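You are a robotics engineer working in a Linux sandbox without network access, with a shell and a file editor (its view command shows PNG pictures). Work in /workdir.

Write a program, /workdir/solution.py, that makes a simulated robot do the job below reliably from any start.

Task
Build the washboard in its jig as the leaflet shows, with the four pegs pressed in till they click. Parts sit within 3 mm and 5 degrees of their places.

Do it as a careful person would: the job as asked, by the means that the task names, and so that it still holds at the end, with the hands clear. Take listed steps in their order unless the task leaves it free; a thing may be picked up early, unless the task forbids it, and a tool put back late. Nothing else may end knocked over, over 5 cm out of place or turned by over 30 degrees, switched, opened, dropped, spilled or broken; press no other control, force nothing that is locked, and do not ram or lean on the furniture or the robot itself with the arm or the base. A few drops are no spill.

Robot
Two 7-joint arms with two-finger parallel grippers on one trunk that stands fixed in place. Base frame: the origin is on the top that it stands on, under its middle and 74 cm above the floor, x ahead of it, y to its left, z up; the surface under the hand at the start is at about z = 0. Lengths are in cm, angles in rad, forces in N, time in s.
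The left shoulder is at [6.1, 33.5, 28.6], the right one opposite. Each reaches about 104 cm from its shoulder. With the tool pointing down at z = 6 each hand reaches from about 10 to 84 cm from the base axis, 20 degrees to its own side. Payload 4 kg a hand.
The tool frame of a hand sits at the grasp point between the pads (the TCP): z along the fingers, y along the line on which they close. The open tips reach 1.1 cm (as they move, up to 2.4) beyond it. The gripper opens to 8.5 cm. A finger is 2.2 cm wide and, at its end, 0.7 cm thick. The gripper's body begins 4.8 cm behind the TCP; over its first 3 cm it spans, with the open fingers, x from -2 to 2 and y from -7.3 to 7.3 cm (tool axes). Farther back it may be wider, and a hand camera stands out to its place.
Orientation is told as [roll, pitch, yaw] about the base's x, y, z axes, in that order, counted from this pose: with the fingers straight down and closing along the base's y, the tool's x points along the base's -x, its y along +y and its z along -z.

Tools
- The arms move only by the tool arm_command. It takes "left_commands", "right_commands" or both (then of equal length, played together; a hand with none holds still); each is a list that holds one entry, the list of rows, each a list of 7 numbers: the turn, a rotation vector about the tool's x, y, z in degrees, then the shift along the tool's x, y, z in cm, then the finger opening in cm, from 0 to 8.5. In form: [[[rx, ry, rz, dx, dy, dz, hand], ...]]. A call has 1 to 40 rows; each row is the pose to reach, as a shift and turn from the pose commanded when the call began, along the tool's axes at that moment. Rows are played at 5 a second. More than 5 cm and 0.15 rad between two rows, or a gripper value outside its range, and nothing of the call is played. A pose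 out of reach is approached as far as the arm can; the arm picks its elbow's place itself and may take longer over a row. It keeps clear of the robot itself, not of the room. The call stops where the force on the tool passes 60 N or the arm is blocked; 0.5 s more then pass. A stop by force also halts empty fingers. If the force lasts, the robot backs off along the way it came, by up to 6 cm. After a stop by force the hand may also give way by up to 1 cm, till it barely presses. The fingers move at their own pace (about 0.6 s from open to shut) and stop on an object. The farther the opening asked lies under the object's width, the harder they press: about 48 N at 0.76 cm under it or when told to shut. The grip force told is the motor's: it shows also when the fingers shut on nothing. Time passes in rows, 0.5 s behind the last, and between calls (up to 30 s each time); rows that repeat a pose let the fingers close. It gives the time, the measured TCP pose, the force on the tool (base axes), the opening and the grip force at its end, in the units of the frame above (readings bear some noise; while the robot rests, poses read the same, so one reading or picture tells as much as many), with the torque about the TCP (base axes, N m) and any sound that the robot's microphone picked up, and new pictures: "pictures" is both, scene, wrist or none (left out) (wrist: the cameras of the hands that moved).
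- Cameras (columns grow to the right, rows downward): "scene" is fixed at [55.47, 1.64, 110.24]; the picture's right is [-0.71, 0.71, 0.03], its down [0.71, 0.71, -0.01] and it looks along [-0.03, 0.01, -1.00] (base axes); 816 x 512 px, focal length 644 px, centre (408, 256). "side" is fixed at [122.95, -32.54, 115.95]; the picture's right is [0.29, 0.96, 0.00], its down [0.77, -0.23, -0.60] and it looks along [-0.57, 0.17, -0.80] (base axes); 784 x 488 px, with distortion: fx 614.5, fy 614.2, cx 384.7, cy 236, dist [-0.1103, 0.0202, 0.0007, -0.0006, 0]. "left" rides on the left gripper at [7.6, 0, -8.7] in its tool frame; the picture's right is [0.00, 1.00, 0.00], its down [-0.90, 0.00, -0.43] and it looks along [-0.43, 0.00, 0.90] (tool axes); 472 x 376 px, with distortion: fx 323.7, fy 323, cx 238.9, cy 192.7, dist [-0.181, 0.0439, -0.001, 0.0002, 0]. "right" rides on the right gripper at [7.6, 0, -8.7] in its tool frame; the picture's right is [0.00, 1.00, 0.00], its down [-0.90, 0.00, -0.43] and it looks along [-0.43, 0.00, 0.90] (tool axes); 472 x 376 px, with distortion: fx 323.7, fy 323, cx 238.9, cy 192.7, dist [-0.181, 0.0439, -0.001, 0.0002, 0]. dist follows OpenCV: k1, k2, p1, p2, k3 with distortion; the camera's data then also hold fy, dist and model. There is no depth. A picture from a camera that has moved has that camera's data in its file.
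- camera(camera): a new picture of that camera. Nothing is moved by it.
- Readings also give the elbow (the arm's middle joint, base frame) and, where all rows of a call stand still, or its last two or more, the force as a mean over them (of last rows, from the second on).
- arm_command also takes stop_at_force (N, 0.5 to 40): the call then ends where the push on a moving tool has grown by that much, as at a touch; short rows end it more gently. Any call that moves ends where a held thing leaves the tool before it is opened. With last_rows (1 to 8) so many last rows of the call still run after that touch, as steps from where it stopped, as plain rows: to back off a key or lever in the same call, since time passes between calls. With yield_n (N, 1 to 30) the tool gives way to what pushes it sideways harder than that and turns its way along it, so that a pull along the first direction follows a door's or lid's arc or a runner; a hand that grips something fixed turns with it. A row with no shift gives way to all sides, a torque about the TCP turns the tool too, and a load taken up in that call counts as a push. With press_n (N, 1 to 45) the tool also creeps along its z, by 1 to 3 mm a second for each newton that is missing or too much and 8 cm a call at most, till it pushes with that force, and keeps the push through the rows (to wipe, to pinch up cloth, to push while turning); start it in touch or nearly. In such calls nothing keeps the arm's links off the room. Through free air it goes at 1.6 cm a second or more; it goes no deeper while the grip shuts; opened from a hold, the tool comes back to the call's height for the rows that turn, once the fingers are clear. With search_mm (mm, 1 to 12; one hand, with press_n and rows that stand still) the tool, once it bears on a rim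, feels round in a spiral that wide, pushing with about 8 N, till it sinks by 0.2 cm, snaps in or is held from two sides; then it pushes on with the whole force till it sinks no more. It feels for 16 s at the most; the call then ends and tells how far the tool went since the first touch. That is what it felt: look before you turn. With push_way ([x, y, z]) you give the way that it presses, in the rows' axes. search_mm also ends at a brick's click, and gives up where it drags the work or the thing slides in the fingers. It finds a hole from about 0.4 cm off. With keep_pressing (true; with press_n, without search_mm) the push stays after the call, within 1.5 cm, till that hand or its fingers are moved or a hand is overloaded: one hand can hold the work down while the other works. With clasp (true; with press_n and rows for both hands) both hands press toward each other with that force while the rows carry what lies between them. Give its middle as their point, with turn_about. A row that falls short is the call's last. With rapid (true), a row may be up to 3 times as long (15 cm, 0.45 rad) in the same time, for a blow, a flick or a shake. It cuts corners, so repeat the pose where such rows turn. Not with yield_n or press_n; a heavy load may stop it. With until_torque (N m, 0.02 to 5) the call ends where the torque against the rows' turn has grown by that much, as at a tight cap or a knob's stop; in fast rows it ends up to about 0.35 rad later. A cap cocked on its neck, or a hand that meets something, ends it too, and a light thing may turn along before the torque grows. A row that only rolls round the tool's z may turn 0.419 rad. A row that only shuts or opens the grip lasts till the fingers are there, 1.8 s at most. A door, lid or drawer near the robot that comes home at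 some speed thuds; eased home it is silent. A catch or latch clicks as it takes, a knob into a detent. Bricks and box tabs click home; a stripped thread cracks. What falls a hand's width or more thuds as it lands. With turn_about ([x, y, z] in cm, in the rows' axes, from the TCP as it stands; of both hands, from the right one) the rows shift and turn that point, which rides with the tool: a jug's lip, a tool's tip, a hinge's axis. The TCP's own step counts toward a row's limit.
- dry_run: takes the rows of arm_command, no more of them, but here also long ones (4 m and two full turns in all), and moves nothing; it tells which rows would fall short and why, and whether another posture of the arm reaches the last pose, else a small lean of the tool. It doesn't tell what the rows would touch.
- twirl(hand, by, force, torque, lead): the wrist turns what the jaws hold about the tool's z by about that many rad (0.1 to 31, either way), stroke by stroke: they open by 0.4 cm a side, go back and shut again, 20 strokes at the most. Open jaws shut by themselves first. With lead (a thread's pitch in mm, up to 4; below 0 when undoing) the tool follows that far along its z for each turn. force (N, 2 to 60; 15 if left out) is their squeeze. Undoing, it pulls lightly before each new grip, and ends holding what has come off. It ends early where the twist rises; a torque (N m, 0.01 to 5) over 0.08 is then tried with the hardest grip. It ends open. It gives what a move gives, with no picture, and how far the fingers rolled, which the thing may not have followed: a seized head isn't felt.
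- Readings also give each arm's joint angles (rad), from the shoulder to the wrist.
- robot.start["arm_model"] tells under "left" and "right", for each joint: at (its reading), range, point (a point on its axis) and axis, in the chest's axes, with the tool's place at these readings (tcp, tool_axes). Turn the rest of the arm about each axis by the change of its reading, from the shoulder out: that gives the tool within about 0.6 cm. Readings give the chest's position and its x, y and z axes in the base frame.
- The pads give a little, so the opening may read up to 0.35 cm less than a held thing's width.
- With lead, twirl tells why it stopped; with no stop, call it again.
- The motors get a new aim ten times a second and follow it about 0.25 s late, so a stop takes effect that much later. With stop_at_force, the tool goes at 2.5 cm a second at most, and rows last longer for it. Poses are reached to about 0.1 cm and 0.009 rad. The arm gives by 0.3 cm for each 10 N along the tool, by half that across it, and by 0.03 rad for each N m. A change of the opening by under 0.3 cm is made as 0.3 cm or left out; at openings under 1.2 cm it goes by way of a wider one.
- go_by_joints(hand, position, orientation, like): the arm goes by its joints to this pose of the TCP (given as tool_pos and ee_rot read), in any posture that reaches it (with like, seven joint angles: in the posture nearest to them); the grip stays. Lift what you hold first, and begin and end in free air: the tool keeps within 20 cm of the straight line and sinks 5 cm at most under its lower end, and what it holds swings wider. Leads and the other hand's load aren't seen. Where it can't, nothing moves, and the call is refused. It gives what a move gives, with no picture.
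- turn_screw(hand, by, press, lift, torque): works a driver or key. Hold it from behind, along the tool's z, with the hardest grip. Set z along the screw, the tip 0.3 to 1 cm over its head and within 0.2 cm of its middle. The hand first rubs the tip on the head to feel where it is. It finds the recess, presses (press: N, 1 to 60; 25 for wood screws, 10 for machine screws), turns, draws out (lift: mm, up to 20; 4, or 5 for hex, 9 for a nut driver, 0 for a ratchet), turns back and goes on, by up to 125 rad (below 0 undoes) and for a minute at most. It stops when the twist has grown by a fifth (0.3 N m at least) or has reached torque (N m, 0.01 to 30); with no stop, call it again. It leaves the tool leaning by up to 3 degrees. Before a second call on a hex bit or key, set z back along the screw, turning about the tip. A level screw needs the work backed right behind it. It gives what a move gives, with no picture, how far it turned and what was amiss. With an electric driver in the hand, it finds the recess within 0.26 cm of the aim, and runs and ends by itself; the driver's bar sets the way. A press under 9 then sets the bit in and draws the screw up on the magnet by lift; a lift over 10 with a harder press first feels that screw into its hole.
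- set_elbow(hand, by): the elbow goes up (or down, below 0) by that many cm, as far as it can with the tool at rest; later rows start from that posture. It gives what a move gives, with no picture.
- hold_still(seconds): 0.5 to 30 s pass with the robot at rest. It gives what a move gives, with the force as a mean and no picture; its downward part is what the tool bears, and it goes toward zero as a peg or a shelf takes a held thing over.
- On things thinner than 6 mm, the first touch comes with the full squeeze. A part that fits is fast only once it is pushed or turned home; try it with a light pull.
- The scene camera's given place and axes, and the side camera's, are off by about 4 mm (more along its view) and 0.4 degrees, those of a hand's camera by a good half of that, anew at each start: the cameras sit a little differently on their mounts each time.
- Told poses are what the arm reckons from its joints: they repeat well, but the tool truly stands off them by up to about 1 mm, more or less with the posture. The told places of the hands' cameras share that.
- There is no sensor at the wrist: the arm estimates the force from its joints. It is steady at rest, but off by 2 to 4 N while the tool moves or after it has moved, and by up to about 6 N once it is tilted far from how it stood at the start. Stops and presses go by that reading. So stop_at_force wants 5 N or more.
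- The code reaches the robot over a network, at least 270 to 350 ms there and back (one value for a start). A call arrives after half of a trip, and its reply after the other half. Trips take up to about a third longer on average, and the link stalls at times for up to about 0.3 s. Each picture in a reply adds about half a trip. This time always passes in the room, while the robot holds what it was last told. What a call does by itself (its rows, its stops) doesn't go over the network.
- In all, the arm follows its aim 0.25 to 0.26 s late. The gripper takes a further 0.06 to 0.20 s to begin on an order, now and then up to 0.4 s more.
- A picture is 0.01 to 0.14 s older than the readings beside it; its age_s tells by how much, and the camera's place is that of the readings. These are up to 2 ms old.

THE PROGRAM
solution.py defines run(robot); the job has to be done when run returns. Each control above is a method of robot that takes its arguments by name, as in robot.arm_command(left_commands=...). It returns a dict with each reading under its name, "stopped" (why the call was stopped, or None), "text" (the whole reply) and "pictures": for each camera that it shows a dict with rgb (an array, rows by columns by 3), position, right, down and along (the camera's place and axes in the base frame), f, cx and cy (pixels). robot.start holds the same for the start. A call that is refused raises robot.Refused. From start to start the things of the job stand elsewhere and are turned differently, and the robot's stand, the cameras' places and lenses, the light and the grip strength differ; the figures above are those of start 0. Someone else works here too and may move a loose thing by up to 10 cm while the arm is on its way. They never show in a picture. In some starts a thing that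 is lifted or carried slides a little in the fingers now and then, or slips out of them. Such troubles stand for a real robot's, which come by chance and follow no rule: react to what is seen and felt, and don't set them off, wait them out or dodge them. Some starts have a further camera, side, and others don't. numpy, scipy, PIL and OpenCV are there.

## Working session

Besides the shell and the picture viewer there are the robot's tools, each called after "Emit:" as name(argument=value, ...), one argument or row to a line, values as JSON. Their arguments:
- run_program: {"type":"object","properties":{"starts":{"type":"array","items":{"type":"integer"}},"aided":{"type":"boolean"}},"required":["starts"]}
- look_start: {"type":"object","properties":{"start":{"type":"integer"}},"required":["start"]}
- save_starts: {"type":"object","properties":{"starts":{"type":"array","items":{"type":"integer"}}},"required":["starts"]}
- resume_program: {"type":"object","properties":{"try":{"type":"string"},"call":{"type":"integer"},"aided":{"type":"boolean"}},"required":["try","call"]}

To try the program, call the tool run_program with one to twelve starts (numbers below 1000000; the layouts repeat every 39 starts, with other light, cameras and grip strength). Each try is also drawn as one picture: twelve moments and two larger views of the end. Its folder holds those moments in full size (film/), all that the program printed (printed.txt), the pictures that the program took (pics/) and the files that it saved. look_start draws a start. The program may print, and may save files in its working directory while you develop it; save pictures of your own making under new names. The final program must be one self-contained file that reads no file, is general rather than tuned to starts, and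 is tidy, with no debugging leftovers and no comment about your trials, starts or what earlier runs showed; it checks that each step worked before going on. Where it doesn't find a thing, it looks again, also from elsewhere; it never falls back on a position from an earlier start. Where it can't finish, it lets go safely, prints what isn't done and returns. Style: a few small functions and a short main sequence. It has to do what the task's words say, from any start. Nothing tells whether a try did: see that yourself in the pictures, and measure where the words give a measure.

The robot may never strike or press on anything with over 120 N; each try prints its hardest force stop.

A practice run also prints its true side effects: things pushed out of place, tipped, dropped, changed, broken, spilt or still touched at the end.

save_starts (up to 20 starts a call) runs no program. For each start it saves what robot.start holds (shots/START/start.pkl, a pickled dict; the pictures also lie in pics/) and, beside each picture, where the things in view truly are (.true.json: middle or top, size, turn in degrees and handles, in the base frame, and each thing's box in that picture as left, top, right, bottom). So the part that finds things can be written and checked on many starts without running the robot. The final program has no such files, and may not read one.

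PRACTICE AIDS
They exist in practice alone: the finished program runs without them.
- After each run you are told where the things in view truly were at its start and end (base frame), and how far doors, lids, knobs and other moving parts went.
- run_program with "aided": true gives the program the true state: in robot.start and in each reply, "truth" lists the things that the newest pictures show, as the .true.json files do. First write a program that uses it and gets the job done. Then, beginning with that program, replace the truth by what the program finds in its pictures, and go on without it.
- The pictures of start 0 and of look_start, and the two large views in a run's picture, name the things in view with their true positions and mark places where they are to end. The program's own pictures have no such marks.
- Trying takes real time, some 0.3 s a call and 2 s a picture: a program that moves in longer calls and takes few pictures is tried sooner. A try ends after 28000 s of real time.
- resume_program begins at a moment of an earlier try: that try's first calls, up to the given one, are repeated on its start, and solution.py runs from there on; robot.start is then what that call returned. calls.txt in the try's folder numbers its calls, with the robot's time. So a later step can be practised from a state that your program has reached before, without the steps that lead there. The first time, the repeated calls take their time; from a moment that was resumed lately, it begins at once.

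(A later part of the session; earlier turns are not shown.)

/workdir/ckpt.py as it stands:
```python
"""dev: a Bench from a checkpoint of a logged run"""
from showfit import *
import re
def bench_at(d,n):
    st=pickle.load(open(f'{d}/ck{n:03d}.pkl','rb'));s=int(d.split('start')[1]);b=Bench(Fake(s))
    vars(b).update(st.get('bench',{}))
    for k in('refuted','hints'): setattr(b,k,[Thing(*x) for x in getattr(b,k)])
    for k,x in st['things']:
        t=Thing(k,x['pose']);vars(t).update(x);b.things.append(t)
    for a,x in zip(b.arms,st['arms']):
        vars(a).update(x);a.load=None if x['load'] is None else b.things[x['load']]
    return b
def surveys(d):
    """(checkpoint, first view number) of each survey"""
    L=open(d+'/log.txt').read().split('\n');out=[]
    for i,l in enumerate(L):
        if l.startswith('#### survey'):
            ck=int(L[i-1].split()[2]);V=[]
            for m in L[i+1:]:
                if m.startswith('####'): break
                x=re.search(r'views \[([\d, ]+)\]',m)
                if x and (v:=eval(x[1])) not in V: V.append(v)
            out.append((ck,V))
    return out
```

Emit:
run_program(
  starts=[175,176,177,178,179,180,181,182,183,184,185,186],
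)

```text
start 175: the program ran to its end; ended at 1801 s after 935 calls; force stops 0; side effects: none; picture: runs/034_start175/film.png
truly, at the start (base frame, cm): washboard jig middle [46.0, -3.0, 1.0], turned 90.0 degrees; washboard leg middle [64.0, 0.0, 1.8], turned 92.0 degrees; washboard leg middle [57.4, -0.2, 1.8], turned 92.0 degrees; washboard rail middle [59.1, -35.2, 9.4], turned 92.0 degrees; washboard rail middle [52.7, -35.4, 9.4], turned 92.0 degrees; washboard rail middle [46.3, -35.6, 9.4], turned 92.0 degrees; washboard rail middle [39.9, -35.7, 9.4], turned 92.0 degrees; head board middle [52.2, 29.0, 7.3], turned 90.0 degrees; ribbed panel middle [44.0, 29.0, 7.3], turned 90.0 degrees; peg middle [58.9, -28.4, 2.2], turned 92.0 degrees; peg middle [52.3, -30.9, 1.8], turned -52.0 degrees; peg middle [36.3, -36.4, 1.0], turned 120.0 degrees; peg middle [39.7, -28.9, 2.2], turned 92.0 degrees; rail board middle [49.4, -32.3, 1.5], turned 92.0 degrees; washboard leaflet middle [22.1, -6.2, 13.3], turned 97.0 degrees; leg board middle [60.7, -0.1, 0.4], turned 92.0 degrees
truly, at the end (base frame, cm): washboard jig middle [46.0, -3.0, 1.0], turned 90.0 degrees; washboard leg middle [46.1, -2.9, 2.0], turned 90.0 degrees; washboard leg middle [46.1, -2.9, 17.0], turned 90.0 degrees; washboard rail middle [46.1, -18.1, 9.5], turned 90.0 degrees; washboard rail middle [46.1, -10.9, 9.5], turned -90.0 degrees; washboard rail middle [46.1, -5.9, 9.5], turned -90.0 degrees; washboard rail middle [46.1, 7.6, 9.5], turned 90.0 degrees; head board middle [46.1, -14.5, 9.5], turned 90.0 degrees; ribbed panel middle [46.2, 0.8, 9.5], turned -90.0 degrees; peg middle [46.1, -18.0, 18.0], turned 63.0 degrees; peg middle [46.1, -10.9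, 18.0], turned 133.0 degrees; peg middle [46.1, 7.6, 18.0], turned -132.0 degrees; peg middle [46.1, -5.9, 18.0], turned -99.0 degrees; rail board middle [49.5, -32.2, 1.5], turned 92.0 degrees; panel board middle [48.0, 29.0, 1.6], turned 90.0 degrees
the rail slipped out of the hand
the peg slipped out of the hand
there is no peg that a hand can take to its place
there is no peg that a hand can take to its place
the washboard is built

start 176: the program ran to its end; ended at 1579 s after 798 calls; force stops 0; side effects: none; picture: runs/034_start176/film.png
truly, at the start (base frame, cm): washboard jig middle [44.2, -4.0, 1.0], turned 97.0 degrees; washboard leg middle [67.4, 1.3, 1.6], turned -91.0 degrees; washboard leg middle [57.3, -4.6, 1.8], turned 95.0 degrees; washboard rail middle [59.0, -35.0, 9.4], turned 93.0 degrees; washboard rail middle [52.6, -35.3, 9.4], turned 93.0 degrees; washboard rail middle [46.2, -35.6, 9.4], turned 93.0 degrees; washboard rail middle [39.8, -35.9, 9.4], turned 93.0 degrees; head board middle [52.2, 29.0, 7.3], turned 90.0 degrees; ribbed panel middle [44.0, 29.0, 7.3], turned 90.0 degrees; peg middle [57.1, -30.1, 1.8], turned -154.0 degrees; peg middle [62.4, -29.0, 1.0], turned 78.0 degrees; peg middle [44.2, -41.4, 1.0], turned 76.0 degrees; peg middle [39.5, -29.1, 2.2], turned 93.0 degrees; washboard leaflet middle [21.8, -1.9, 13.3], turned 96.0 degrees; leg board middle [60.6, -4.3, 0.4], turned 95.0 degrees; rail board middle [49.2, -32.2, 1.5], turned 93.0 degrees
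truly, at the end (base frame, cm): washboard jig middle [44.2, -4.0, 1.0], turned 97.0 degrees; washboard leg middle [44.1, -4.1, 17.0], turned 97.0 degrees; washboard leg middle [44.1, -4.1, 2.0], turned 97.0 degrees; washboard rail middle [46.0, -19.2, 9.5], turned 97.0 degrees; washboard rail middle [45.2, -12.0, 9.5], turned 97.0 degrees; washboard rail middle [44.5, -7.1, 9.5], turned -83.0 degrees; washboard rail middle [42.9, 6.3, 9.5], turned 97.0 degrees; head board middle [45.5, -15.6, 9.5], turned -83.0 degrees; ribbed panel middle [43.7, -0.4, 9.5], turned -83.0 degrees; peg middle [42.9, 6.3, 18.0], turned -87.0 degrees; peg middle [44.5, -7.1, 18.0], turned -64.0 degrees; peg middle [45.2, -12.0, 18.0], turned -103.0 degrees; peg middle [46.0, -19.2, 18.0], turned -107.0 degrees; rail board middle [49.2, -32.2, 1.5], turned 93.0 degrees; panel board middle [48.0, 29.0, 1.6], turned 90.0 degrees
the head board does not sit in its place
the peg is not where it was
the washboard is built

start 177: the program ran to its end; ended at 1464 s after 735 calls; force stops 0; side effects: none; picture: runs/034_start177/film.png
truly, at the start (base frame, cm): washboard jig middle [46.0, -3.0, 1.0], turned 90.0 degrees; washboard leg middle [65.2, -2.4, 1.8], turned 94.0 degrees; washboard leg middle [58.6, -2.8, 1.8], turned 94.0 degrees; washboard rail middle [59.1, -36.2, 9.4], turned 90.0 degrees; washboard rail middle [52.7, -36.2, 9.4], turned 90.0 degrees; washboard rail middle [46.3, -36.2, 9.4], turned 90.0 degrees; washboard rail middle [39.9, -36.2, 9.4], turned 90.0 degrees; head board middle [52.5, 29.0, 7.3], turned 94.0 degrees; ribbed panel middle [44.3, 28.4, 7.3], turned 94.0 degrees; peg middle [58.7, -31.9, 1.8], turned 150.0 degrees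; peg middle [57.0, -27.4, 1.8], turned 19.0 degrees; peg middle [40.7, -40.8, 1.0], turned -6.0 degrees; peg middle [39.9, -29.4, 2.2], turned 90.0 degrees; rail board middle [49.5, -33.0, 1.5], turned 90.0 degrees; washboard leaflet middle [22.0, 4.6, 13.3], turned 97.0 degrees; leg board middle [61.9, -2.6, 0.4], turned 94.0 degrees
truly, at the end (base frame, cm): washboard jig middle [46.0, -3.0, 1.0], turned 90.0 degrees; washboard leg middle [46.0, -2.9, 17.0], turned 90.0 degrees; washboard leg middle [45.9, -2.9, 2.0], turned 90.0 degrees; washboard rail middle [46.0, -10.9, 9.5], turned -90.0 degrees; washboard rail middle [45.9, -18.1, 9.5], turned -90.0 degrees; washboard rail middle [45.9, -5.9, 9.5], turned -90.0 degrees; washboard rail middle [46.0, 7.7, 9.5], turned -90.0 degrees; head board middle [46.0, -14.4, 9.5], turned 90.0 degrees; ribbed panel middle [46.0, 1.0, 9.5], turned 90.0 degrees; peg middle [45.9, -5.8, 18.0], turned 65.0 degrees; peg middle [46.0, 7.7, 18.0], turned -73.0 degrees; peg middle [46.0, -10.9, 18.0], turned 84.0 degrees; peg middle [45.9, -18.1, 18.0], turned 142.0 degrees; rail board middle [49.5, -32.9, 1.5], turned 90.0 degrees; panel board middle [48.3, 28.7, 1.6], turned 94.0 degrees
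the fingers met something beside the peg
the washboard is built

start 178: the program ran to its end; ended at 1413 s after 740 calls; force stops 0; side effects: none; picture: runs/034_start178/film.png
truly, at the start (base frame, cm): washboard jig middle [46.0, -3.0, 1.0], turned 90.0 degrees; washboard leg middle [66.4, 4.9, 1.4], turned -91.0 degrees; washboard leg middle [60.7, -2.0, 1.8], turned -89.0 degrees; washboard rail middle [59.1, -36.2, 9.4], turned 90.0 degrees; washboard rail middle [52.7, -36.2, 9.4], turned 90.0 degrees; washboard rail middle [46.3, -36.2, 9.4], turned 90.0 degrees; washboard rail middle [39.9, -36.2, 9.4], turned 90.0 degrees; head board middle [52.2, 29.0, 7.3], turned 90.0 degrees; ribbed panel middle [44.0, 29.0, 7.3], turned 90.0 degrees; peg middle [59.1, -29.4, 2.2], turned 90.0 degrees; peg middle [55.6, -26.9, 1.8], turned -4.0 degrees; peg middle [50.7, -24.7, 0.9], turned 64.0 degrees; peg middle [39.9, -29.4, 2.2], turned 90.0 degrees; washboard leaflet middle [21.5, -4.8, 13.3], turned 85.0 degrees; leg board middle [58.8, 0.3, 0.4], turned 91.0 degrees; rail board middle [49.5, -33.0, 1.5], turned 90.0 degrees
truly, at the end (base frame, cm): washboard jig middle [46.0, -3.0, 1.0], turned 90.0 degrees; washboard leg middle [46.0, -3.0, 17.0], turned 90.0 degrees; washboard leg middle [46.0, -3.0, 2.0], turned 90.0 degrees; washboard rail middle [46.1, -11.0, 9.5], turned 90.0 degrees; washboard rail middle [46.1, -18.2, 9.5], turned 90.0 degrees; washboard rail middle [46.1, -6.0, 9.5], turned 90.0 degrees; washboard rail middle [46.0, 7.5, 9.5], turned -90.0 degrees; head board middle [46.1, -14.6, 9.5], turned 90.0 degrees; ribbed panel middle [46.1, 0.8, 9.5], turned 90.0 degrees; peg middle [46.1, -18.2,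 18.0], turned 101.0 degrees; peg middle [46.0, 7.6, 18.0], turned -28.0 degrees; peg middle [46.1, -6.0, 18.0], turned 3.0 degrees; peg middle [46.1, -11.0, 18.0], turned -71.0 degrees; rail board middle [49.5, -33.0, 1.5], turned 90.0 degrees; panel board middle [48.0, 29.0, 1.6], turned 90.0 degrees
the leg has moved
the washboard is built

start 179: the program ran to its end; ended at 1271 s after 662 calls; force stops 0; side effects: none; picture: runs/034_start179/film.png
truly, at the start (base frame, cm): washboard jig middle [41.0, 2.0, 1.0], turned 90.0 degrees; washboard leg middle [60.2, -0.3, 1.8], turned 93.0 degrees; washboard leg middle [54.6, -0.9, 1.8], turned -90.0 degrees; washboard rail middle [54.1, -31.2, 9.4], turned 90.0 degrees; washboard rail middle [47.7, -31.2, 9.4], turned 90.0 degrees; washboard rail middle [41.3, -31.2, 9.4], turned 90.0 degrees; washboard rail middle [34.9, -31.2, 9.4], turned 90.0 degrees; head board middle [47.4, 33.5, 7.3], turned 82.0 degrees; ribbed panel middle [39.3, 34.5, 7.3], turned 82.0 degrees; peg middle [50.5, -24.4, 1.8], turned 21.0 degrees; peg middle [57.8, -24.3, 1.0], turned -5.0 degrees; peg middle [45.1, -34.9, 1.7], turned 8.0 degrees; peg middle [34.9, -24.4, 2.2], turned 90.0 degrees; leg board middle [56.9, -0.5, 0.4], turned 93.0 degrees; rail board middle [44.5, -28.0, 1.5], turned 90.0 degrees; panel board middle [43.2, 34.0, 1.6], turned 82.0 degrees
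truly, at the end (base frame, cm): washboard jig middle [41.0, 2.0, 1.0], turned 90.0 degrees; washboard leg middle [41.1, 2.0, 17.0], turned 90.0 degrees; washboard leg middle [41.0, 2.0, 2.0], turned 90.0 degrees; washboard rail middle [41.0, -13.2, 9.5], turned -90.0 degrees; washboard rail middle [41.0, -6.0, 9.5], turned 90.0 degrees; washboard rail middle [41.1, -1.0, 9.5], turned -90.0 degrees; washboard rail middle [41.1, 12.5, 9.5], turned -90.0 degrees; head board middle [41.0, -9.6, 9.5], turned 90.0 degrees; ribbed panel middle [41.1, 5.8, 9.5], turned 90.0 degrees; peg middle [41.1, -1.0, 18.0], turned 95.0 degrees; peg middle [41.1, 12.5, 18.0], turned -59.0 degrees; peg middle [41.0, -13.2, 18.0], turned -1.0 degrees; peg middle [41.0, -6.1, 18.0], turned -113.0 degrees; panel board middle [43.2, 34.0, 1.6], turned 83.0 degrees; rail board middle [44.5, -28.0, 1.5], turned 90.0 degrees
the washboard is built

start 180: the program ran to its end; ended at 1461 s after 736 calls; force stops 0; side effects: none; picture: runs/034_start180/film.png
truly, at the start (base frame, cm): washboard jig middle [42.7, -4.9, 1.0], turned 90.0 degrees; washboard leg middle [65.3, -1.5, 1.8], turned 85.0 degrees; washboard leg middle [58.8, -0.9, 1.8], turned 85.0 degrees; washboard rail middle [59.1, -36.2, 9.4], turned 90.0 degrees; washboard rail middle [52.7, -36.2, 9.4], turned 90.0 degrees; washboard rail middle [46.3, -36.2, 9.4], turned 90.0 degrees; washboard rail middle [39.9, -36.2, 9.4], turned 90.0 degrees; head board middle [52.1, 29.4, 7.3], turned 91.0 degrees; ribbed panel middle [43.9, 29.2, 7.3], turned 91.0 degrees; peg middle [55.2, -31.0, 1.8], turned 32.0 degrees; peg middle [62.8, -27.9, 1.0], turned -19.0 degrees; peg middle [46.7, -41.7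, 1.0], turned 129.0 degrees; peg middle [39.9, -29.4, 2.2], turned 90.0 degrees; leg board middle [62.0, -1.2, 0.4], turned 85.0 degrees; rail board middle [49.5, -33.0, 1.5], turned 90.0 degrees; washboard leaflet middle [21.4, -0.2, 13.3], turned 97.0 degrees
truly, at the end (base frame, cm): washboard jig middle [42.7, -4.9, 1.0], turned 90.0 degrees; washboard leg middle [42.8, -4.8, 17.0], turned 90.0 degrees; washboard leg middle [42.8, -4.8, 2.0], turned 90.0 degrees; washboard rail middle [42.8, -20.0, 9.5], turned 90.0 degrees; washboard rail middle [42.8, -12.8, 9.5], turned -90.0 degrees; washboard rail middle [42.8, -7.8, 9.5], turned -90.0 degrees; washboard rail middle [42.8, 5.8, 9.5], turned -90.0 degrees; head board middle [42.9, -16.3, 9.5], turned -90.0 degrees; ribbed panel middle [42.9, -1.0, 9.5], turned 90.0 degrees; peg middle [42.8, -7.8, 18.0], turned 152.0 degrees; peg middle [42.8, 5.8, 18.0], turned -58.0 degrees; peg middle [42.8, -12.8, 18.0], turned 108.0 degrees; peg middle [42.8, -20.0, 18.0], turned -118.0 degrees; rail board middle [49.5, -33.0, 1.5], turned 90.0 degrees; panel board middle [47.9, 29.3, 1.6], turned 91.0 degrees
the peg has moved
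the peg is not where it was
the washboard is built

start 181: the program ran to its end; ended at 1363 s after 707 calls; force stops 0; side effects: none; picture: runs/034_start181/film.png
truly, at the start (base frame, cm): washboard jig middle [41.7, -5.0, 1.0], turned 135.0 degrees; washboard leg middle [45.8, 18.7, 1.8], turned -41.0 degrees; washboard leg middle [49.3, 6.5, 1.8], turned 138.0 degrees; washboard rail middle [74.5, -19.2, 9.4], turned 135.0 degrees; washboard rail middle [69.9, -23.7, 9.4], turned 135.0 degrees; washboard rail middle [65.4, -28.2, 9.4], turned 135.0 degrees; washboard rail middle [60.9, -32.7, 9.4], turned 135.0 degrees; head board middle [22.9, 22.5, 7.3], turned 138.0 degrees; ribbed panel middle [17.3, 16.5, 7.3], turned 138.0 degrees; peg middle [68.5, -17.6, 1.8], turned -136.0 degrees; peg middle [61.4, -13.5, 0.9], turned 107.0 degrees; peg middle [68.3, -33.3, 1.0], turned 57.0 degrees; peg middle [56.1, -27.9, 2.2], turned 135.0 degrees; washboard leaflet middle [23.1, -19.7, 13.3], turned 143.0 degrees; leg board middle [51.5, 8.9, 0.4], turned 138.0 degrees; rail board middle [65.4, -23.7, 1.5], turned 135.0 degrees
truly, at the end (base frame, cm): washboard jig middle [41.7, -5.0, 1.0], turned 135.0 degrees; washboard leg middle [41.8, -4.9, 17.0], turned 135.0 degrees; washboard leg middle [41.8, -5.0, 2.0], turned 135.0 degrees; washboard rail middle [34.4, 2.5, 9.5], turned 134.0 degrees; washboard rail middle [44.0, -7.1, 9.5], turned -45.0 degrees; washboard rail middle [47.5, -10.6, 9.5], turned -45.0 degrees; washboard rail middle [52.5, -15.7, 9.5], turned -46.0 degrees; head board middle [50.1, -13.1, 9.5], turned 135.0 degrees; ribbed panel middle [39.3, -2.3, 9.5], turned 135.0 degrees; peg middle [34.4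, 2.5, 18.0], turned 54.0 degrees; peg middle [44.0, -7.1, 18.0], turned -49.0 degrees; peg middle [47.5, -10.6, 18.0], turned -54.0 degrees; peg middle [52.5, -15.7, 18.0], turned 120.0 degrees; washboard leaflet middle [23.1, -19.7, 13.3], turned 143.0 degrees
the peg slipped out of the hand
the washboard is built

start 182: the program ran to its end; ended at 1545 s after 777 calls; force stops 0; side effects: none; picture: runs/034_start182/film.png
truly, at the start (base frame, cm): washboard jig middle [46.0, -3.0, 1.0], turned 90.0 degrees; washboard leg middle [66.2, -3.0, 1.8], turned -81.0 degrees; washboard leg middle [57.2, -3.0, 1.8], turned 90.0 degrees; washboard rail middle [58.8, -36.7, 9.4], turned 89.0 degrees; washboard rail middle [52.4, -36.7, 9.4], turned 89.0 degrees; washboard rail middle [46.0, -36.6, 9.4], turned 89.0 degrees; washboard rail middle [39.6, -36.5, 9.4], turned 89.0 degrees; head board middle [52.8, 28.8, 7.3], turned 86.0 degrees; ribbed panel middle [44.6, 29.3, 7.3], turned 86.0 degrees; peg middle [55.0, -30.6, 1.8], turned -95.0 degrees; peg middle [55.2, -25.3, 0.9], turned 88.0 degrees; peg middle [35.7, -32.5, 1.0], turned 104.0 degrees; peg middle [39.7, -29.7, 2.2], turned 89.0 degrees; rail board middle [49.3, -33.4, 1.5], turned 89.0 degrees; washboard leaflet middle [20.9, 1.8, 13.3], turned 103.0 degrees; leg board middle [60.5, -3.0, 0.4], turned 90.0 degrees
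truly, at the end (base frame, cm): washboard jig middle [46.0, -3.0, 1.0], turned 90.0 degrees; washboard leg middle [46.1, -2.9, 17.0], turned 90.0 degrees; washboard leg middle [46.1, -3.0, 2.0], turned 90.0 degrees; washboard rail middle [46.1, -11.0, 9.5], turned 90.0 degrees; washboard rail middle [46.1, -18.1, 9.5], turned 90.0 degrees; washboard rail middle [46.1, -6.0, 9.5], turned -90.0 degrees; washboard rail middle [46.1, 7.5, 9.5], turned -90.0 degrees; head board middle [46.1, -14.6, 9.5], turned 90.0 degrees; ribbed panel middle [46.2, 0.8, 9.5], turned 90.0 degrees; peg middle [46.1, -11.0, 18.0], turned 26.0 degrees; peg middle [46.1, -6.0, 18.0], turned -142.0 degrees; peg middle [46.1, 7.5, 18.0], turned 146.0 degrees; peg middle [46.1, -18.1, 18.0], turned 127.0 degrees; rail board middle [49.3, -33.4, 1.5], turned 89.0 degrees; panel board middle [48.6, 29.1, 1.6], turned 86.0 degrees
the peg has moved
the washboard is built

start 183: the program ran to its end; ended at 3129 s after 1425 calls; force stops 0; side effects: none; picture: runs/034_start183/film.png
truly, at the start (base frame, cm): washboard jig middle [46.0, -3.0, 1.0], turned 90.0 degrees; washboard leg middle [63.8, 7.5, 1.8], turned 92.0 degrees; washboard leg middle [56.5, 1.0, 1.8], turned 90.0 degrees; washboard rail middle [59.1, -36.2, 9.4], turned 90.0 degrees; washboard rail middle [52.7, -36.2, 9.4], turned 90.0 degrees; washboard rail middle [46.3, -36.2, 9.4], turned 90.0 degrees; washboard rail middle [39.9, -36.2, 9.4], turned 90.0 degrees; head board middle [52.2, 29.0, 7.3], turned 90.0 degrees; ribbed panel middle [44.0, 29.0, 7.3], turned 90.0 degrees; peg middle [56.4, -32.1, 1.8], turned 161.0 degrees; peg middle [62.7, -32.2, 1.0], turned 49.0 degrees; peg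 middle [37.9, -22.3, 1.0], turned 30.0 degrees; peg middle [39.9, -29.4, 2.2], turned 90.0 degrees; rail board middle [49.5, -33.0, 1.5], turned 90.0 degrees; washboard leaflet middle [20.8, 2.1, 13.3], turned 85.0 degrees; leg board middle [59.3, -3.4, 0.4], turned 87.0 degrees
truly, at the end (base frame, cm): washboard jig middle [46.0, -3.0, 1.0], turned 90.0 degrees; washboard leg middle [62.5, 7.9, 2.4], turned 79.0 degrees; washboard leg middle [46.1, -3.0, 2.0], turned 90.0 degrees; washboard rail middle [46.1, -11.0, 9.5], turned 92.0 degrees; washboard rail middle [46.1, -18.3, 9.5], turned -90.0 degrees; washboard rail middle [46.1, -6.1, 9.5], turned -90.0 degrees; washboard rail middle [46.1, 7.4, 9.5], turned -90.0 degrees; head board middle [46.1, -14.7, 9.5], turned 90.0 degrees; ribbed panel middle [46.2, 0.6, 9.5], turned 90.0 degrees; peg middle [56.2, -32.6, 1.8], turned -112.0 degrees; peg middle [62.7, -32.2, 1.0], turned 49.0 degrees; peg middle [37.9, -22.3, 1.0], turned 30.0 degrees; peg middle [39.9, -29.4, 2.2], turned 90.0 degrees; rail board middle [49.5, -33.0, 1.5], turned 90.0 degrees; panel board middle [48.0, 29.0, 1.6], turned 90.0 degrees
the rail slipped out of the hand
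the leg slipped out of the hand
there is no leg that a hand can take to its place
there is no leg that a hand can take to its place
there is no leg that a hand can take to its place
there is no leg that a hand can take to its place
there is no leg that a hand can take to its place
there is no leg that a hand can take to its place
there is no leg that a hand can take to its place
not in place: 1 x leg, 4 x peg

start 184: the program ran to its end; ended at 1296 s after 680 calls; force stops 0; side effects: none; picture: runs/034_start184/film.png
truly, at the start (base frame, cm): washboard jig middle [47.8, -0.6, 1.0], turned 94.0 degrees; washboard leg middle [65.9, -7.8, 1.8], turned -102.0 degrees; washboard leg middle [57.2, -3.0, 1.8], turned 90.0 degrees; washboard rail middle [59.1, -36.2, 9.4], turned 90.0 degrees; washboard rail middle [52.7, -36.2, 9.4], turned 90.0 degrees; washboard rail middle [46.3, -36.2, 9.4], turned 90.0 degrees; washboard rail middle [39.9, -36.2, 9.4], turned 90.0 degrees; head board middle [52.2, 29.0, 7.3], turned 90.0 degrees; ribbed panel middle [44.0, 29.0, 7.3], turned 90.0 degrees; peg middle [57.0, -27.3, 1.7], turned -146.0 degrees; peg middle [56.5, -40.7, 1.0], turned -138.0 degrees; peg middle [48.4, -27.2, 1.7], turned -41.0 degrees; peg middle [39.9, -29.4, 2.2], turned 90.0 degrees; rail board middle [49.5, -33.0, 1.5], turned 90.0 degrees; washboard leaflet middle [21.6, -0.9, 13.3], turned 108.0 degrees; leg board middle [60.5, -3.0, 0.4], turned 90.0 degrees
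truly, at the end (base frame, cm): washboard jig middle [47.8, -0.6, 1.0], turned 94.0 degrees; washboard leg middle [47.9, -0.4, 17.0], turned 94.0 degrees; washboard leg middle [47.8, -0.5, 2.0], turned 94.0 degrees; washboard rail middle [48.4, -8.4, 9.5], turned 94.0 degrees; washboard rail middle [49.0, -15.6, 9.5], turned 93.0 degrees; washboard rail middle [48.1, -3.5, 9.5], turned -86.0 degrees; washboard rail middle [47.1, 10.0, 9.5], turned -86.0 degrees; head board middle [48.8, -12.0, 9.5], turned -86.0 degrees; ribbed panel middle [47.7, 3.3, 9.5], turned 94.0 degrees; peg middle [48.1, -3.5, 18.0], turned 54.0 degrees; peg middle [47.1, 10.0, 18.0], turned 127.0 degrees; peg middle [48.4, -8.4, 18.0], turned 137.0 degrees; peg middle [49.0, -15.6, 18.0], turned -134.0 degrees; rail board middle [49.5, -33.0, 1.5], turned 90.0 degrees; panel board middle [48.0, 29.0, 1.6], turned 90.0 degrees
the washboard is built

start 185: the program ran to its end; ended at 1287 s after 713 calls; force stops 0; side effects: none; picture: runs/034_start185/film.png
truly, at the start (base frame, cm): washboard jig middle [41.7, -5.0, 1.0], turned 135.0 degrees; washboard leg middle [59.0, 6.6, 1.7], turned -52.0 degrees; washboard leg middle [51.3, 3.7, 1.8], turned 133.0 degrees; washboard rail middle [74.8, -19.5, 9.4], turned 135.0 degrees; washboard rail middle [70.3, -24.0, 9.4], turned 135.0 degrees; washboard rail middle [65.7, -28.5, 9.4], turned 135.0 degrees; washboard rail middle [61.2, -33.0, 9.4], turned 135.0 degrees; head board middle [23.5, 22.4, 7.3], turned 132.0 degrees; ribbed panel middle [17.5, 16.9, 7.3], turned 132.0 degrees; peg middle [70.0, -14.7, 2.2], turned 135.0 degrees; peg middle [73.9, -13.1, 1.0], turned -75.0 degrees; peg middle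 [59.4, -19.0, 1.0], turned -120.0 degrees; peg middle [56.4, -28.2, 2.2], turned 135.0 degrees; leg board middle [51.6, 4.8, 0.4], turned 134.0 degrees; pen pot middle [44.5, -72.8, 4.9], turned 155.0 degrees; rail board middle [65.8, -24.0, 1.5], turned 135.0 degrees
truly, at the end (base frame, cm): washboard jig middle [41.7, -4.9, 1.0], turned 135.0 degrees; washboard leg middle [41.7, -4.8, 17.0], turned 135.0 degrees; washboard leg middle [41.7, -4.9, 2.0], turned 135.0 degrees; washboard rail middle [34.3, 2.6, 9.5], turned 135.0 degrees; washboard rail middle [43.9, -6.9, 9.5], turned -45.0 degrees; washboard rail middle [47.4, -10.5, 9.5], turned -45.0 degrees; washboard rail middle [52.5, -15.6, 9.5], turned -45.0 degrees; head board middle [50.0, -13.0, 9.5], turned 135.0 degrees; ribbed panel middle [39.1, -2.1, 9.5], turned -45.0 degrees; peg middle [47.4, -10.5, 18.0], turned -65.0 degrees; peg middle [34.3, 2.6, 18.0], turned 139.0 degrees; peg middle [43.9, -6.9, 18.0], turned 176.0 degrees; peg middle [52.5, -15.6, 18.0], turned -176.0 degrees; washboard leaflet middle [25.6, -22.3, 13.3], turned 125.0 degrees
the washboard is built

start 186: the program ran to its end; ended at 1709 s after 855 calls; force stops 0; side effects: none; picture: runs/034_start186/film.png
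truly, at the start (base frame, cm): washboard jig middle [41.0, 2.0, 1.0], turned 90.0 degrees; washboard leg middle [58.4, 2.5, 1.8], turned 86.0 degrees; washboard leg middle [51.8, 2.9, 1.8], turned 86.0 degrees; washboard rail middle [54.1, -31.2, 9.4], turned 90.0 degrees; washboard rail middle [47.7, -31.2, 9.4], turned 90.0 degrees; washboard rail middle [41.3, -31.2, 9.4], turned 90.0 degrees; washboard rail middle [34.9, -31.2, 9.4], turned 90.0 degrees; head board middle [47.0, 33.5, 7.3], turned 94.0 degrees; ribbed panel middle [38.8, 32.9, 7.3], turned 94.0 degrees; peg middle [53.1, -26.8, 1.7], turned -102.0 degrees; peg middle [50.1, -20.2, 1.0], turned 8.0 degrees; peg middle [37.9, -36.7, 1.0], turned -144.0 degrees; peg middle [34.9, -24.4, 2.2], turned 90.0 degrees; rail board middle [44.5, -28.0, 1.5], turned 90.0 degrees; leg board middle [55.1, 2.7, 0.4], turned 86.0 degrees; washboard leaflet middle [16.4, 0.6, 13.3], turned 89.0 degrees
truly, at the end (base frame, cm): washboard jig middle [41.0, 2.0, 1.0], turned 90.0 degrees; washboard leg middle [41.0, 1.9, 2.0], turned 90.0 degrees; washboard leg middle [41.0, 1.9, 17.0], turned 90.0 degrees; washboard rail middle [41.0, -13.3, 9.5], turned 90.0 degrees; washboard rail middle [41.0, -6.0, 9.5], turned 90.0 degrees; washboard rail middle [41.0, -1.1, 9.5], turned -90.0 degrees; washboard rail middle [41.1, 12.4, 9.5], turned -90.0 degrees; head board middle [40.9, -9.7, 9.5], turned 90.0 degrees; ribbed panel middle [41.1, 5.7, 9.5], turned -90.0 degrees; peg middle [41.1, 12.4, 18.0], turned -116.0 degrees; peg middle [41.0, -1.0, 18.0], turned 93.0 degrees; peg middle [41.0, -6.0, 18.0], turned 96.0 degrees; peg middle [41.0, -13.3, 18.0], turned -105.0 degrees; panel board middle [42.8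, 33.2, 1.6], turned 94.0 degrees; rail board middle [44.5, -28.0, 1.5], turned 90.0 degrees
the rail slipped out of the hand
the washboard is built
```

```bash
cd /workdir
ls runs/034_start183 runs/034_start183/film; ls runs/034_start183/pics | wc -l; cat runs/034_start183/printed.txt | head -20
```

```text
runs/034_start183:
calls.txt
film
film.png
pics
printed.txt
solution.py

runs/034_start183/film:
00_0s.png
01_56s.png
02_157s.png
03_245s.png
04_472s.png
05_750s.png
06_1035s.png
07_1300s.png
08_1836s.png
09_2272s.png
10_2971s.png
11_3129s.png
838
the rail slipped out of the hand
the leg slipped out of the hand
there is no leg that a hand can take to its place
there is no leg that a hand can take to its place
there is no leg that a hand can take to its place
there is no leg that a hand can take to its place
there is no leg that a hand can take to its place
there is no leg that a hand can take to its place
there is no leg that a hand can take to its place
not in place: 1 x leg, 4 x peg
```

View /workdir/runs/034_start183/film.png

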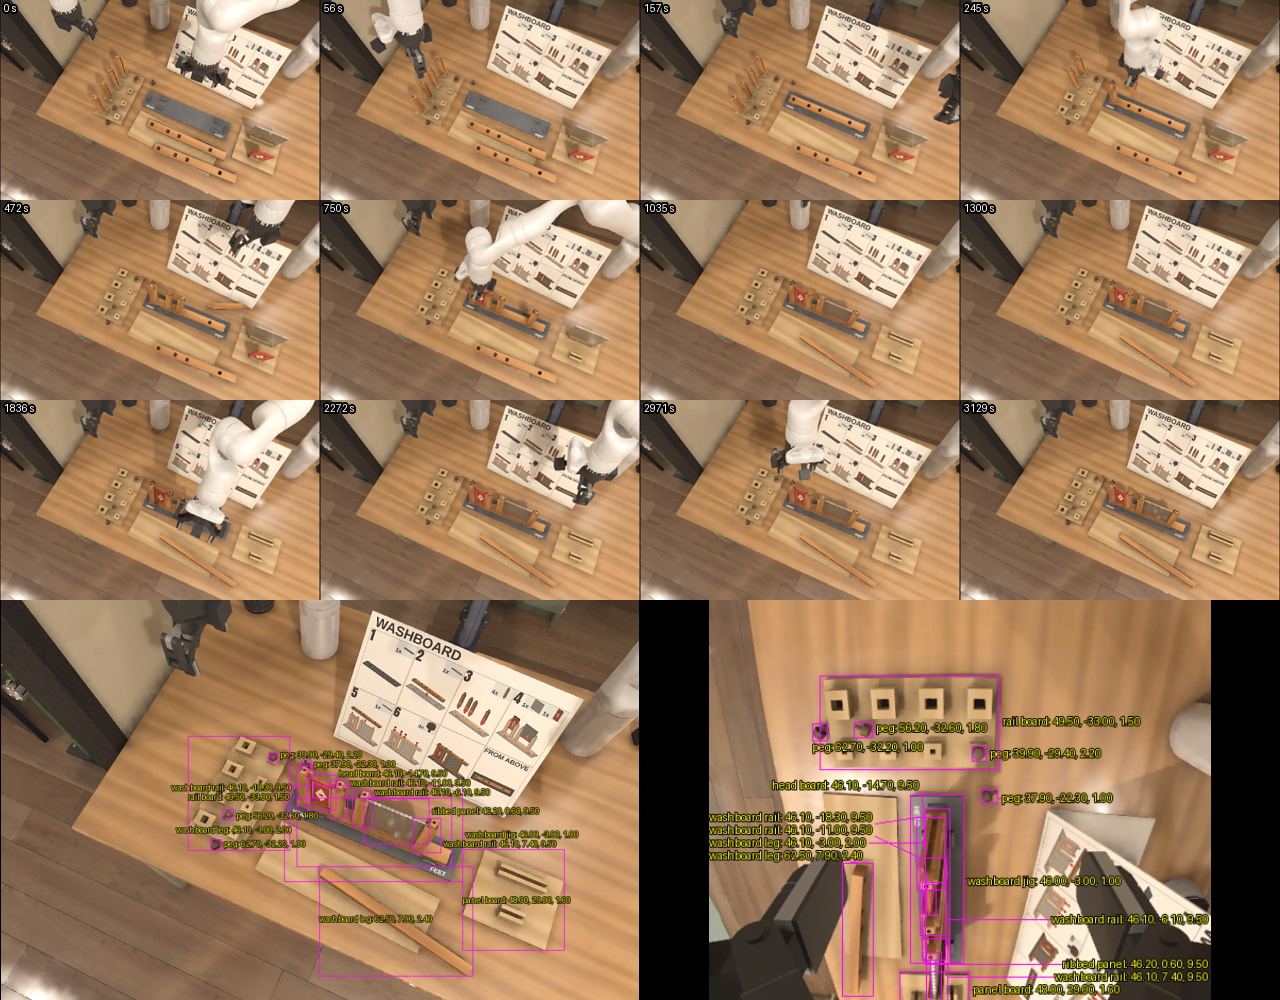

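View /workdir/runs/034_start186/film.png

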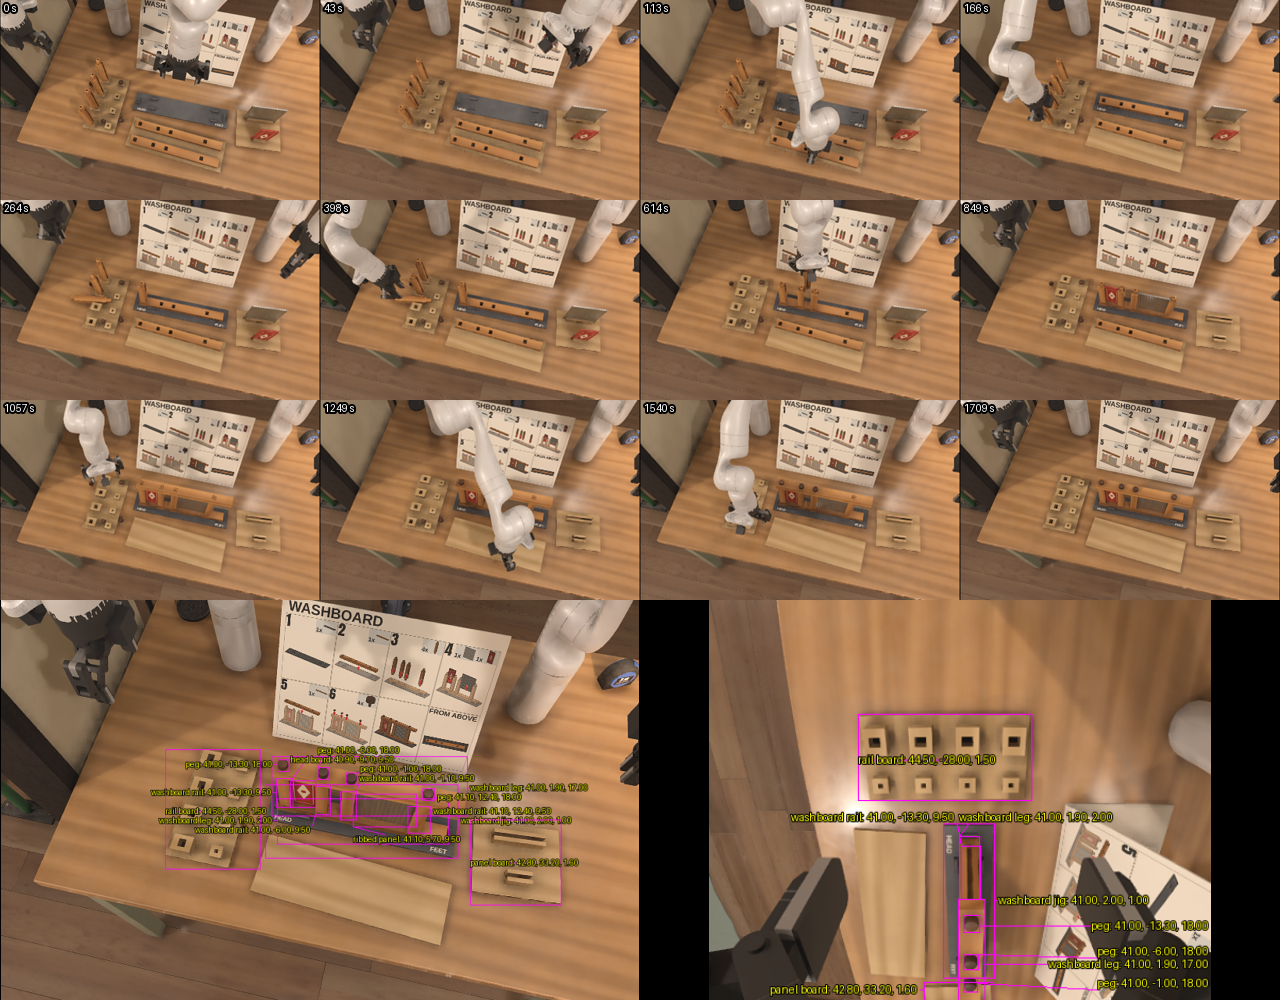

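```bash
cd /workdir; ls runs/034_start183/pics | sed -n '230,300p' | tr '\n' ' '; cat runs/034_start183/pics/$(ls runs/034_start183/pics | grep json | sed -n 130p); echo; grep -n "" runs/034_start183/calls.txt | awk -F: '$1>470 && $1<600' | cut -c1-110 | grep -v arm_command | head -60; grep -n "slipped\|no leg\|#### survey" runs/029_start2/log.txt | head; cat showfit.py; cat t_first.py
```

```text
1279_right.png 1282_right.json 1282_right.png 1284_right.json 1284_right.png 1288_right.json 1288_right.png 128_right.json 128_right.png 1291_right.json 1291_right.png 1302_left.json 1302_left.png 1304_left.json 1304_left.png 1306_left.json 1306_left.png 1315_left.json 1315_left.png 1319_left.json 1319_left.png 131_right.json 131_right.png 1321_left.json 1321_left.png 1324_left.json 1324_left.png 1327_left.json 1327_left.png 1332_right.json 1332_right.png 1336_right.json 1336_right.png 1338_right.json 1338_right.png 1343_right.json 1343_right.png 1346_right.json 1346_right.png 1356_left.json 1356_left.png 1358_left.json 1358_left.png 135_right.json 135_right.png 1360_left.json 1360_left.png 1371_left.json 1371_left.png 1375_left.json 1375_left.png 1377_left.json 1377_left.png 137_right.json 137_right.png 1380_left.json 1380_left.png 1383_left.json 1383_left.png 1388_right.json 1388_right.png 1391_right.json 1391_right.png 1393_right.json 1393_right.png 1397_right.json 1397_right.png 1400_right.json 1400_right.png 1405_left.json 1405_left.png {"position": [45.49, -40.47, 48.69], "right": [-0.9806, -0.1959, 0.0001], "down": [-0.177, 0.8856, 0.4293], "along": [-0.0843, 0.421, -0.9032], "f": 323.7, "cx": 238.9, "cy": 192.7, "fy": 323.0, "dist": [-0.181, 0.0439, -0.001, 0.0002, 0], "model": "radial", "age_s": 0.018}
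472:472 878.9 s camera
474:474 883.0 s set_elbow
476:476 887.0 s set_elbow
477:477 887.4 s camera
479:479 890.9 s camera
482:482 896.9 s camera
485:485 902.5 s camera
488:488 908.7 s set_elbow
490:490 911.1 s camera
493:493 917.3 s camera
495:495 920.9 s camera
498:498 926.9 s camera
501:501 932.4 s camera
505:505 943.4 s set_elbow
506:506 943.7 s camera
508:508 946.1 s camera
510:510 948.5 s camera
512:512 983.4 s camera
514:514 987.5 s set_elbow
516:516 990.8 s camera
518:518 994.4 s camera
521:521 1000.3 s camera
524:524 1005.9 s camera
528:528 1013.1 s camera
531:531 1019.3 s camera
533:533 1022.9 s camera
536:536 1029.8 s set_elbow
537:537 1030.2 s camera
540:540 1035.7 s camera
545:545 1047.3 s camera
547:547 1049.6 s camera
549:549 1052.2 s camera
552:552 1071.2 s camera
555:555 1077.4 s camera
557:557 1081.0 s camera
559:559 1085.8 s set_elbow
561:561 1088.8 s camera
564:564 1094.6 s camera
568:568 1102.2 s camera
571:571 1109.2 s set_elbow
572:572 1109.6 s camera
574:574 1113.1 s camera
576:576 1117.7 s set_elbow
578:578 1121.8 s set_elbow
579:579 1122.1 s camera
582:582 1127.7 s camera
586:586 1138.3 s camera
588:588 1140.7 s camera
590:590 1143.0 s camera
594:594 1177.1 s camera
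597:597 1183.2 s camera
599:599 1187.0 s camera
8:#### survey
65:the leg slipped out of the hand
70:#### survey
530:#### survey
745:there is no leg that a hand can take to its place
749:#### survey
874:there is no leg that a hand can take to its place
878:#### survey
1003:there is no leg that a hand can take to its place
1007:#### survey
import sys,pickle,numpy as np,cv2,glob,os
from offline import *
def loadview(d,n):
    r=pickle.load(open(f'{d}/view{n:03d}.pkl','rb'));v=View(r['pic'],r['mount'],r['tool'],r['fingers']);v.pic=r['pic'];v.n=n;v.hand=r.get('hand');return v
def loadfits(d):
    F=[]
    with open(d+'/fits.pkl','rb') as f:
        while 1:
            try: x=pickle.load(f)
            except EOFError: return F
            F+=x if isinstance(x,list) else [x]
def rundir(a):
    r,s=a.split('/') if '/' in a else (a,'*')
    return glob.glob(f'/workdir/runs/{r}_start{s}')[0]
def draw(v,items,z=2,im=None,crop=None):
    if im is None: im=cv2.resize(bgr(v.pic['rgb']),None,fx=z,fy=z,interpolation=cv2.INTER_CUBIC)
    P=[]
    for th,pose,boxes in items:
        _,e=sighting(v,th,pose,boxes)
        if not len(e): continue
        uv,n,w=nearest_edges(v,e,inv(v.pose)@pose,2);p=v.pixels(apply(pose,e[:,0]));P.append(p)
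        for a,b,c in zip(p,uv,w):
            cv2.circle(im,tuple(((a+.5)*z*16-8).astype(int)),20,(0,255,0) if np.linalg.norm(a-b)<.8 and c>.2 else (255,0,255),-1,cv2.LINE_AA,4)
    if crop and P:
        P=np.concatenate(P);c=((P.min(0)+P.max(0))/2*z).astype(int);h=crop//2
        c=np.clip(c,h,np.array(im.shape[1::-1])-h);im=im[c[1]-h:c[1]+h,c[0]-h:c[0]+h]
    return im
if __name__=='__main__':
    # showfit.py zoom crop RUN/START:fit[+fit][@viewindex] ...
    z=float(sys.argv[1]);crop=int(sys.argv[2]);ims=[];L=[]
    for a in sys.argv[3:]:
        r,f=a.split(':');d=rundir(r);F=loadfits(d);f,_,vi=f.partition('@')
        fs=[F[int(k)-1] for k in f.split('+')]
        for n in ([fs[0]['views'][int(vi)]] if vi else fs[0]['views'][:3]):
            ims.append(draw(loadview(d,n),[(Thing(f['kind'],f['pose']),f['pose'],f['boxes']) for f in fs],z,crop=crop));L.append(a+' v%d'%n)
    mont(ims,'/workdir/v/a.png',min(len(ims),max(1,1560//ims[0].shape[1])),1,L)
"""replay the first survey of logged runs; print errors and the margin of each find over the best false guess"""
from ckpt import *
import offline
from multiprocessing import Pool
def job(d):
    s=int(d.split('start')[1]);ck=sorted(glob.glob(d+'/ck*.pkl'))[0];b=bench_at(d,int(ck[-7:-4]));V=[loadview(d,n) for n in range(1,11)];n=[0]
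    def vf(arm,poses,opening=0):
        n[0]+=1;return [v for v in V if v.hand==arm.hand] if len(poses)==5 and n[0]<3 else []
    b.views_from=vf;b.robot.start['pictures']
    T=true_poses(s);out=[];mar=[]
    def confirm2(views,G,known,count):
        k=G[0][1].kind if G else None;tp=[p for kk,p,_ in T if kk==k]
        if tp and k not in TRAYS:
            best=[]
            for r,t,sc in sorted(G,key=lambda g:-g[0])[:count+5]:
                p,sup=best_fit(views,t,known);best.append((r*sup,min(distance(p,q) for q in tp),p))
            tr=sorted([x[0] for x in surest([(x[0],Thing(k,x[2])) for x in best if x[1]<1.5],count)])
            mar.append('%s %.1f/%.1f'%(k[:4],tr[0] if len(tr)==count else 0,max([x[0] for x in best if x[1]>=2.5],default=0)))
        return _c(views,G,known,count)
    offline.confirm=confirm2 if 'margins' in sys.argv else _c
    offline.calibrate=lambda *a:None
    b2=bench_at(d,int(sorted(glob.glob(d+'/ck*.pkl'))[1][-7:-4]))
    for v in V: v.pose=v.told@b2.arms[v.hand=='right'].mount
    survey(b)
    for t in b.things:
        tp=[p for k,p,_ in T if k==t.kind.replace('panel tray','panel board')]
        if not tp: continue
        p=min(tp,key=lambda p:distance(p,t.pose));e=distance(p,t.pose);m=2 if t.kind in('rail','leg tray',*BOARDS) else 1
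        y=np.degrees(wrap(m*(heading(p)-heading(t.pose)))/m)
        if e>.7 or abs(y)>6 and t.kind!='panel tray': out.append('%s %.1f/%.0f!'%(t.kind,e,y))
    return '%s n%d missing %s %s %s'%(d[5:],n[0],[k for k in LAID_OUT if b.missing(k)],' '.join(out),' '.join(mar))
_c=confirm
if __name__=='__main__':
    with Pool(2) as P:
        for r in P.imap(job,sorted(sum((glob.glob('runs/%s_start*'%a) for a in sys.argv[1:]),[]))): print(r,flush=True)
```

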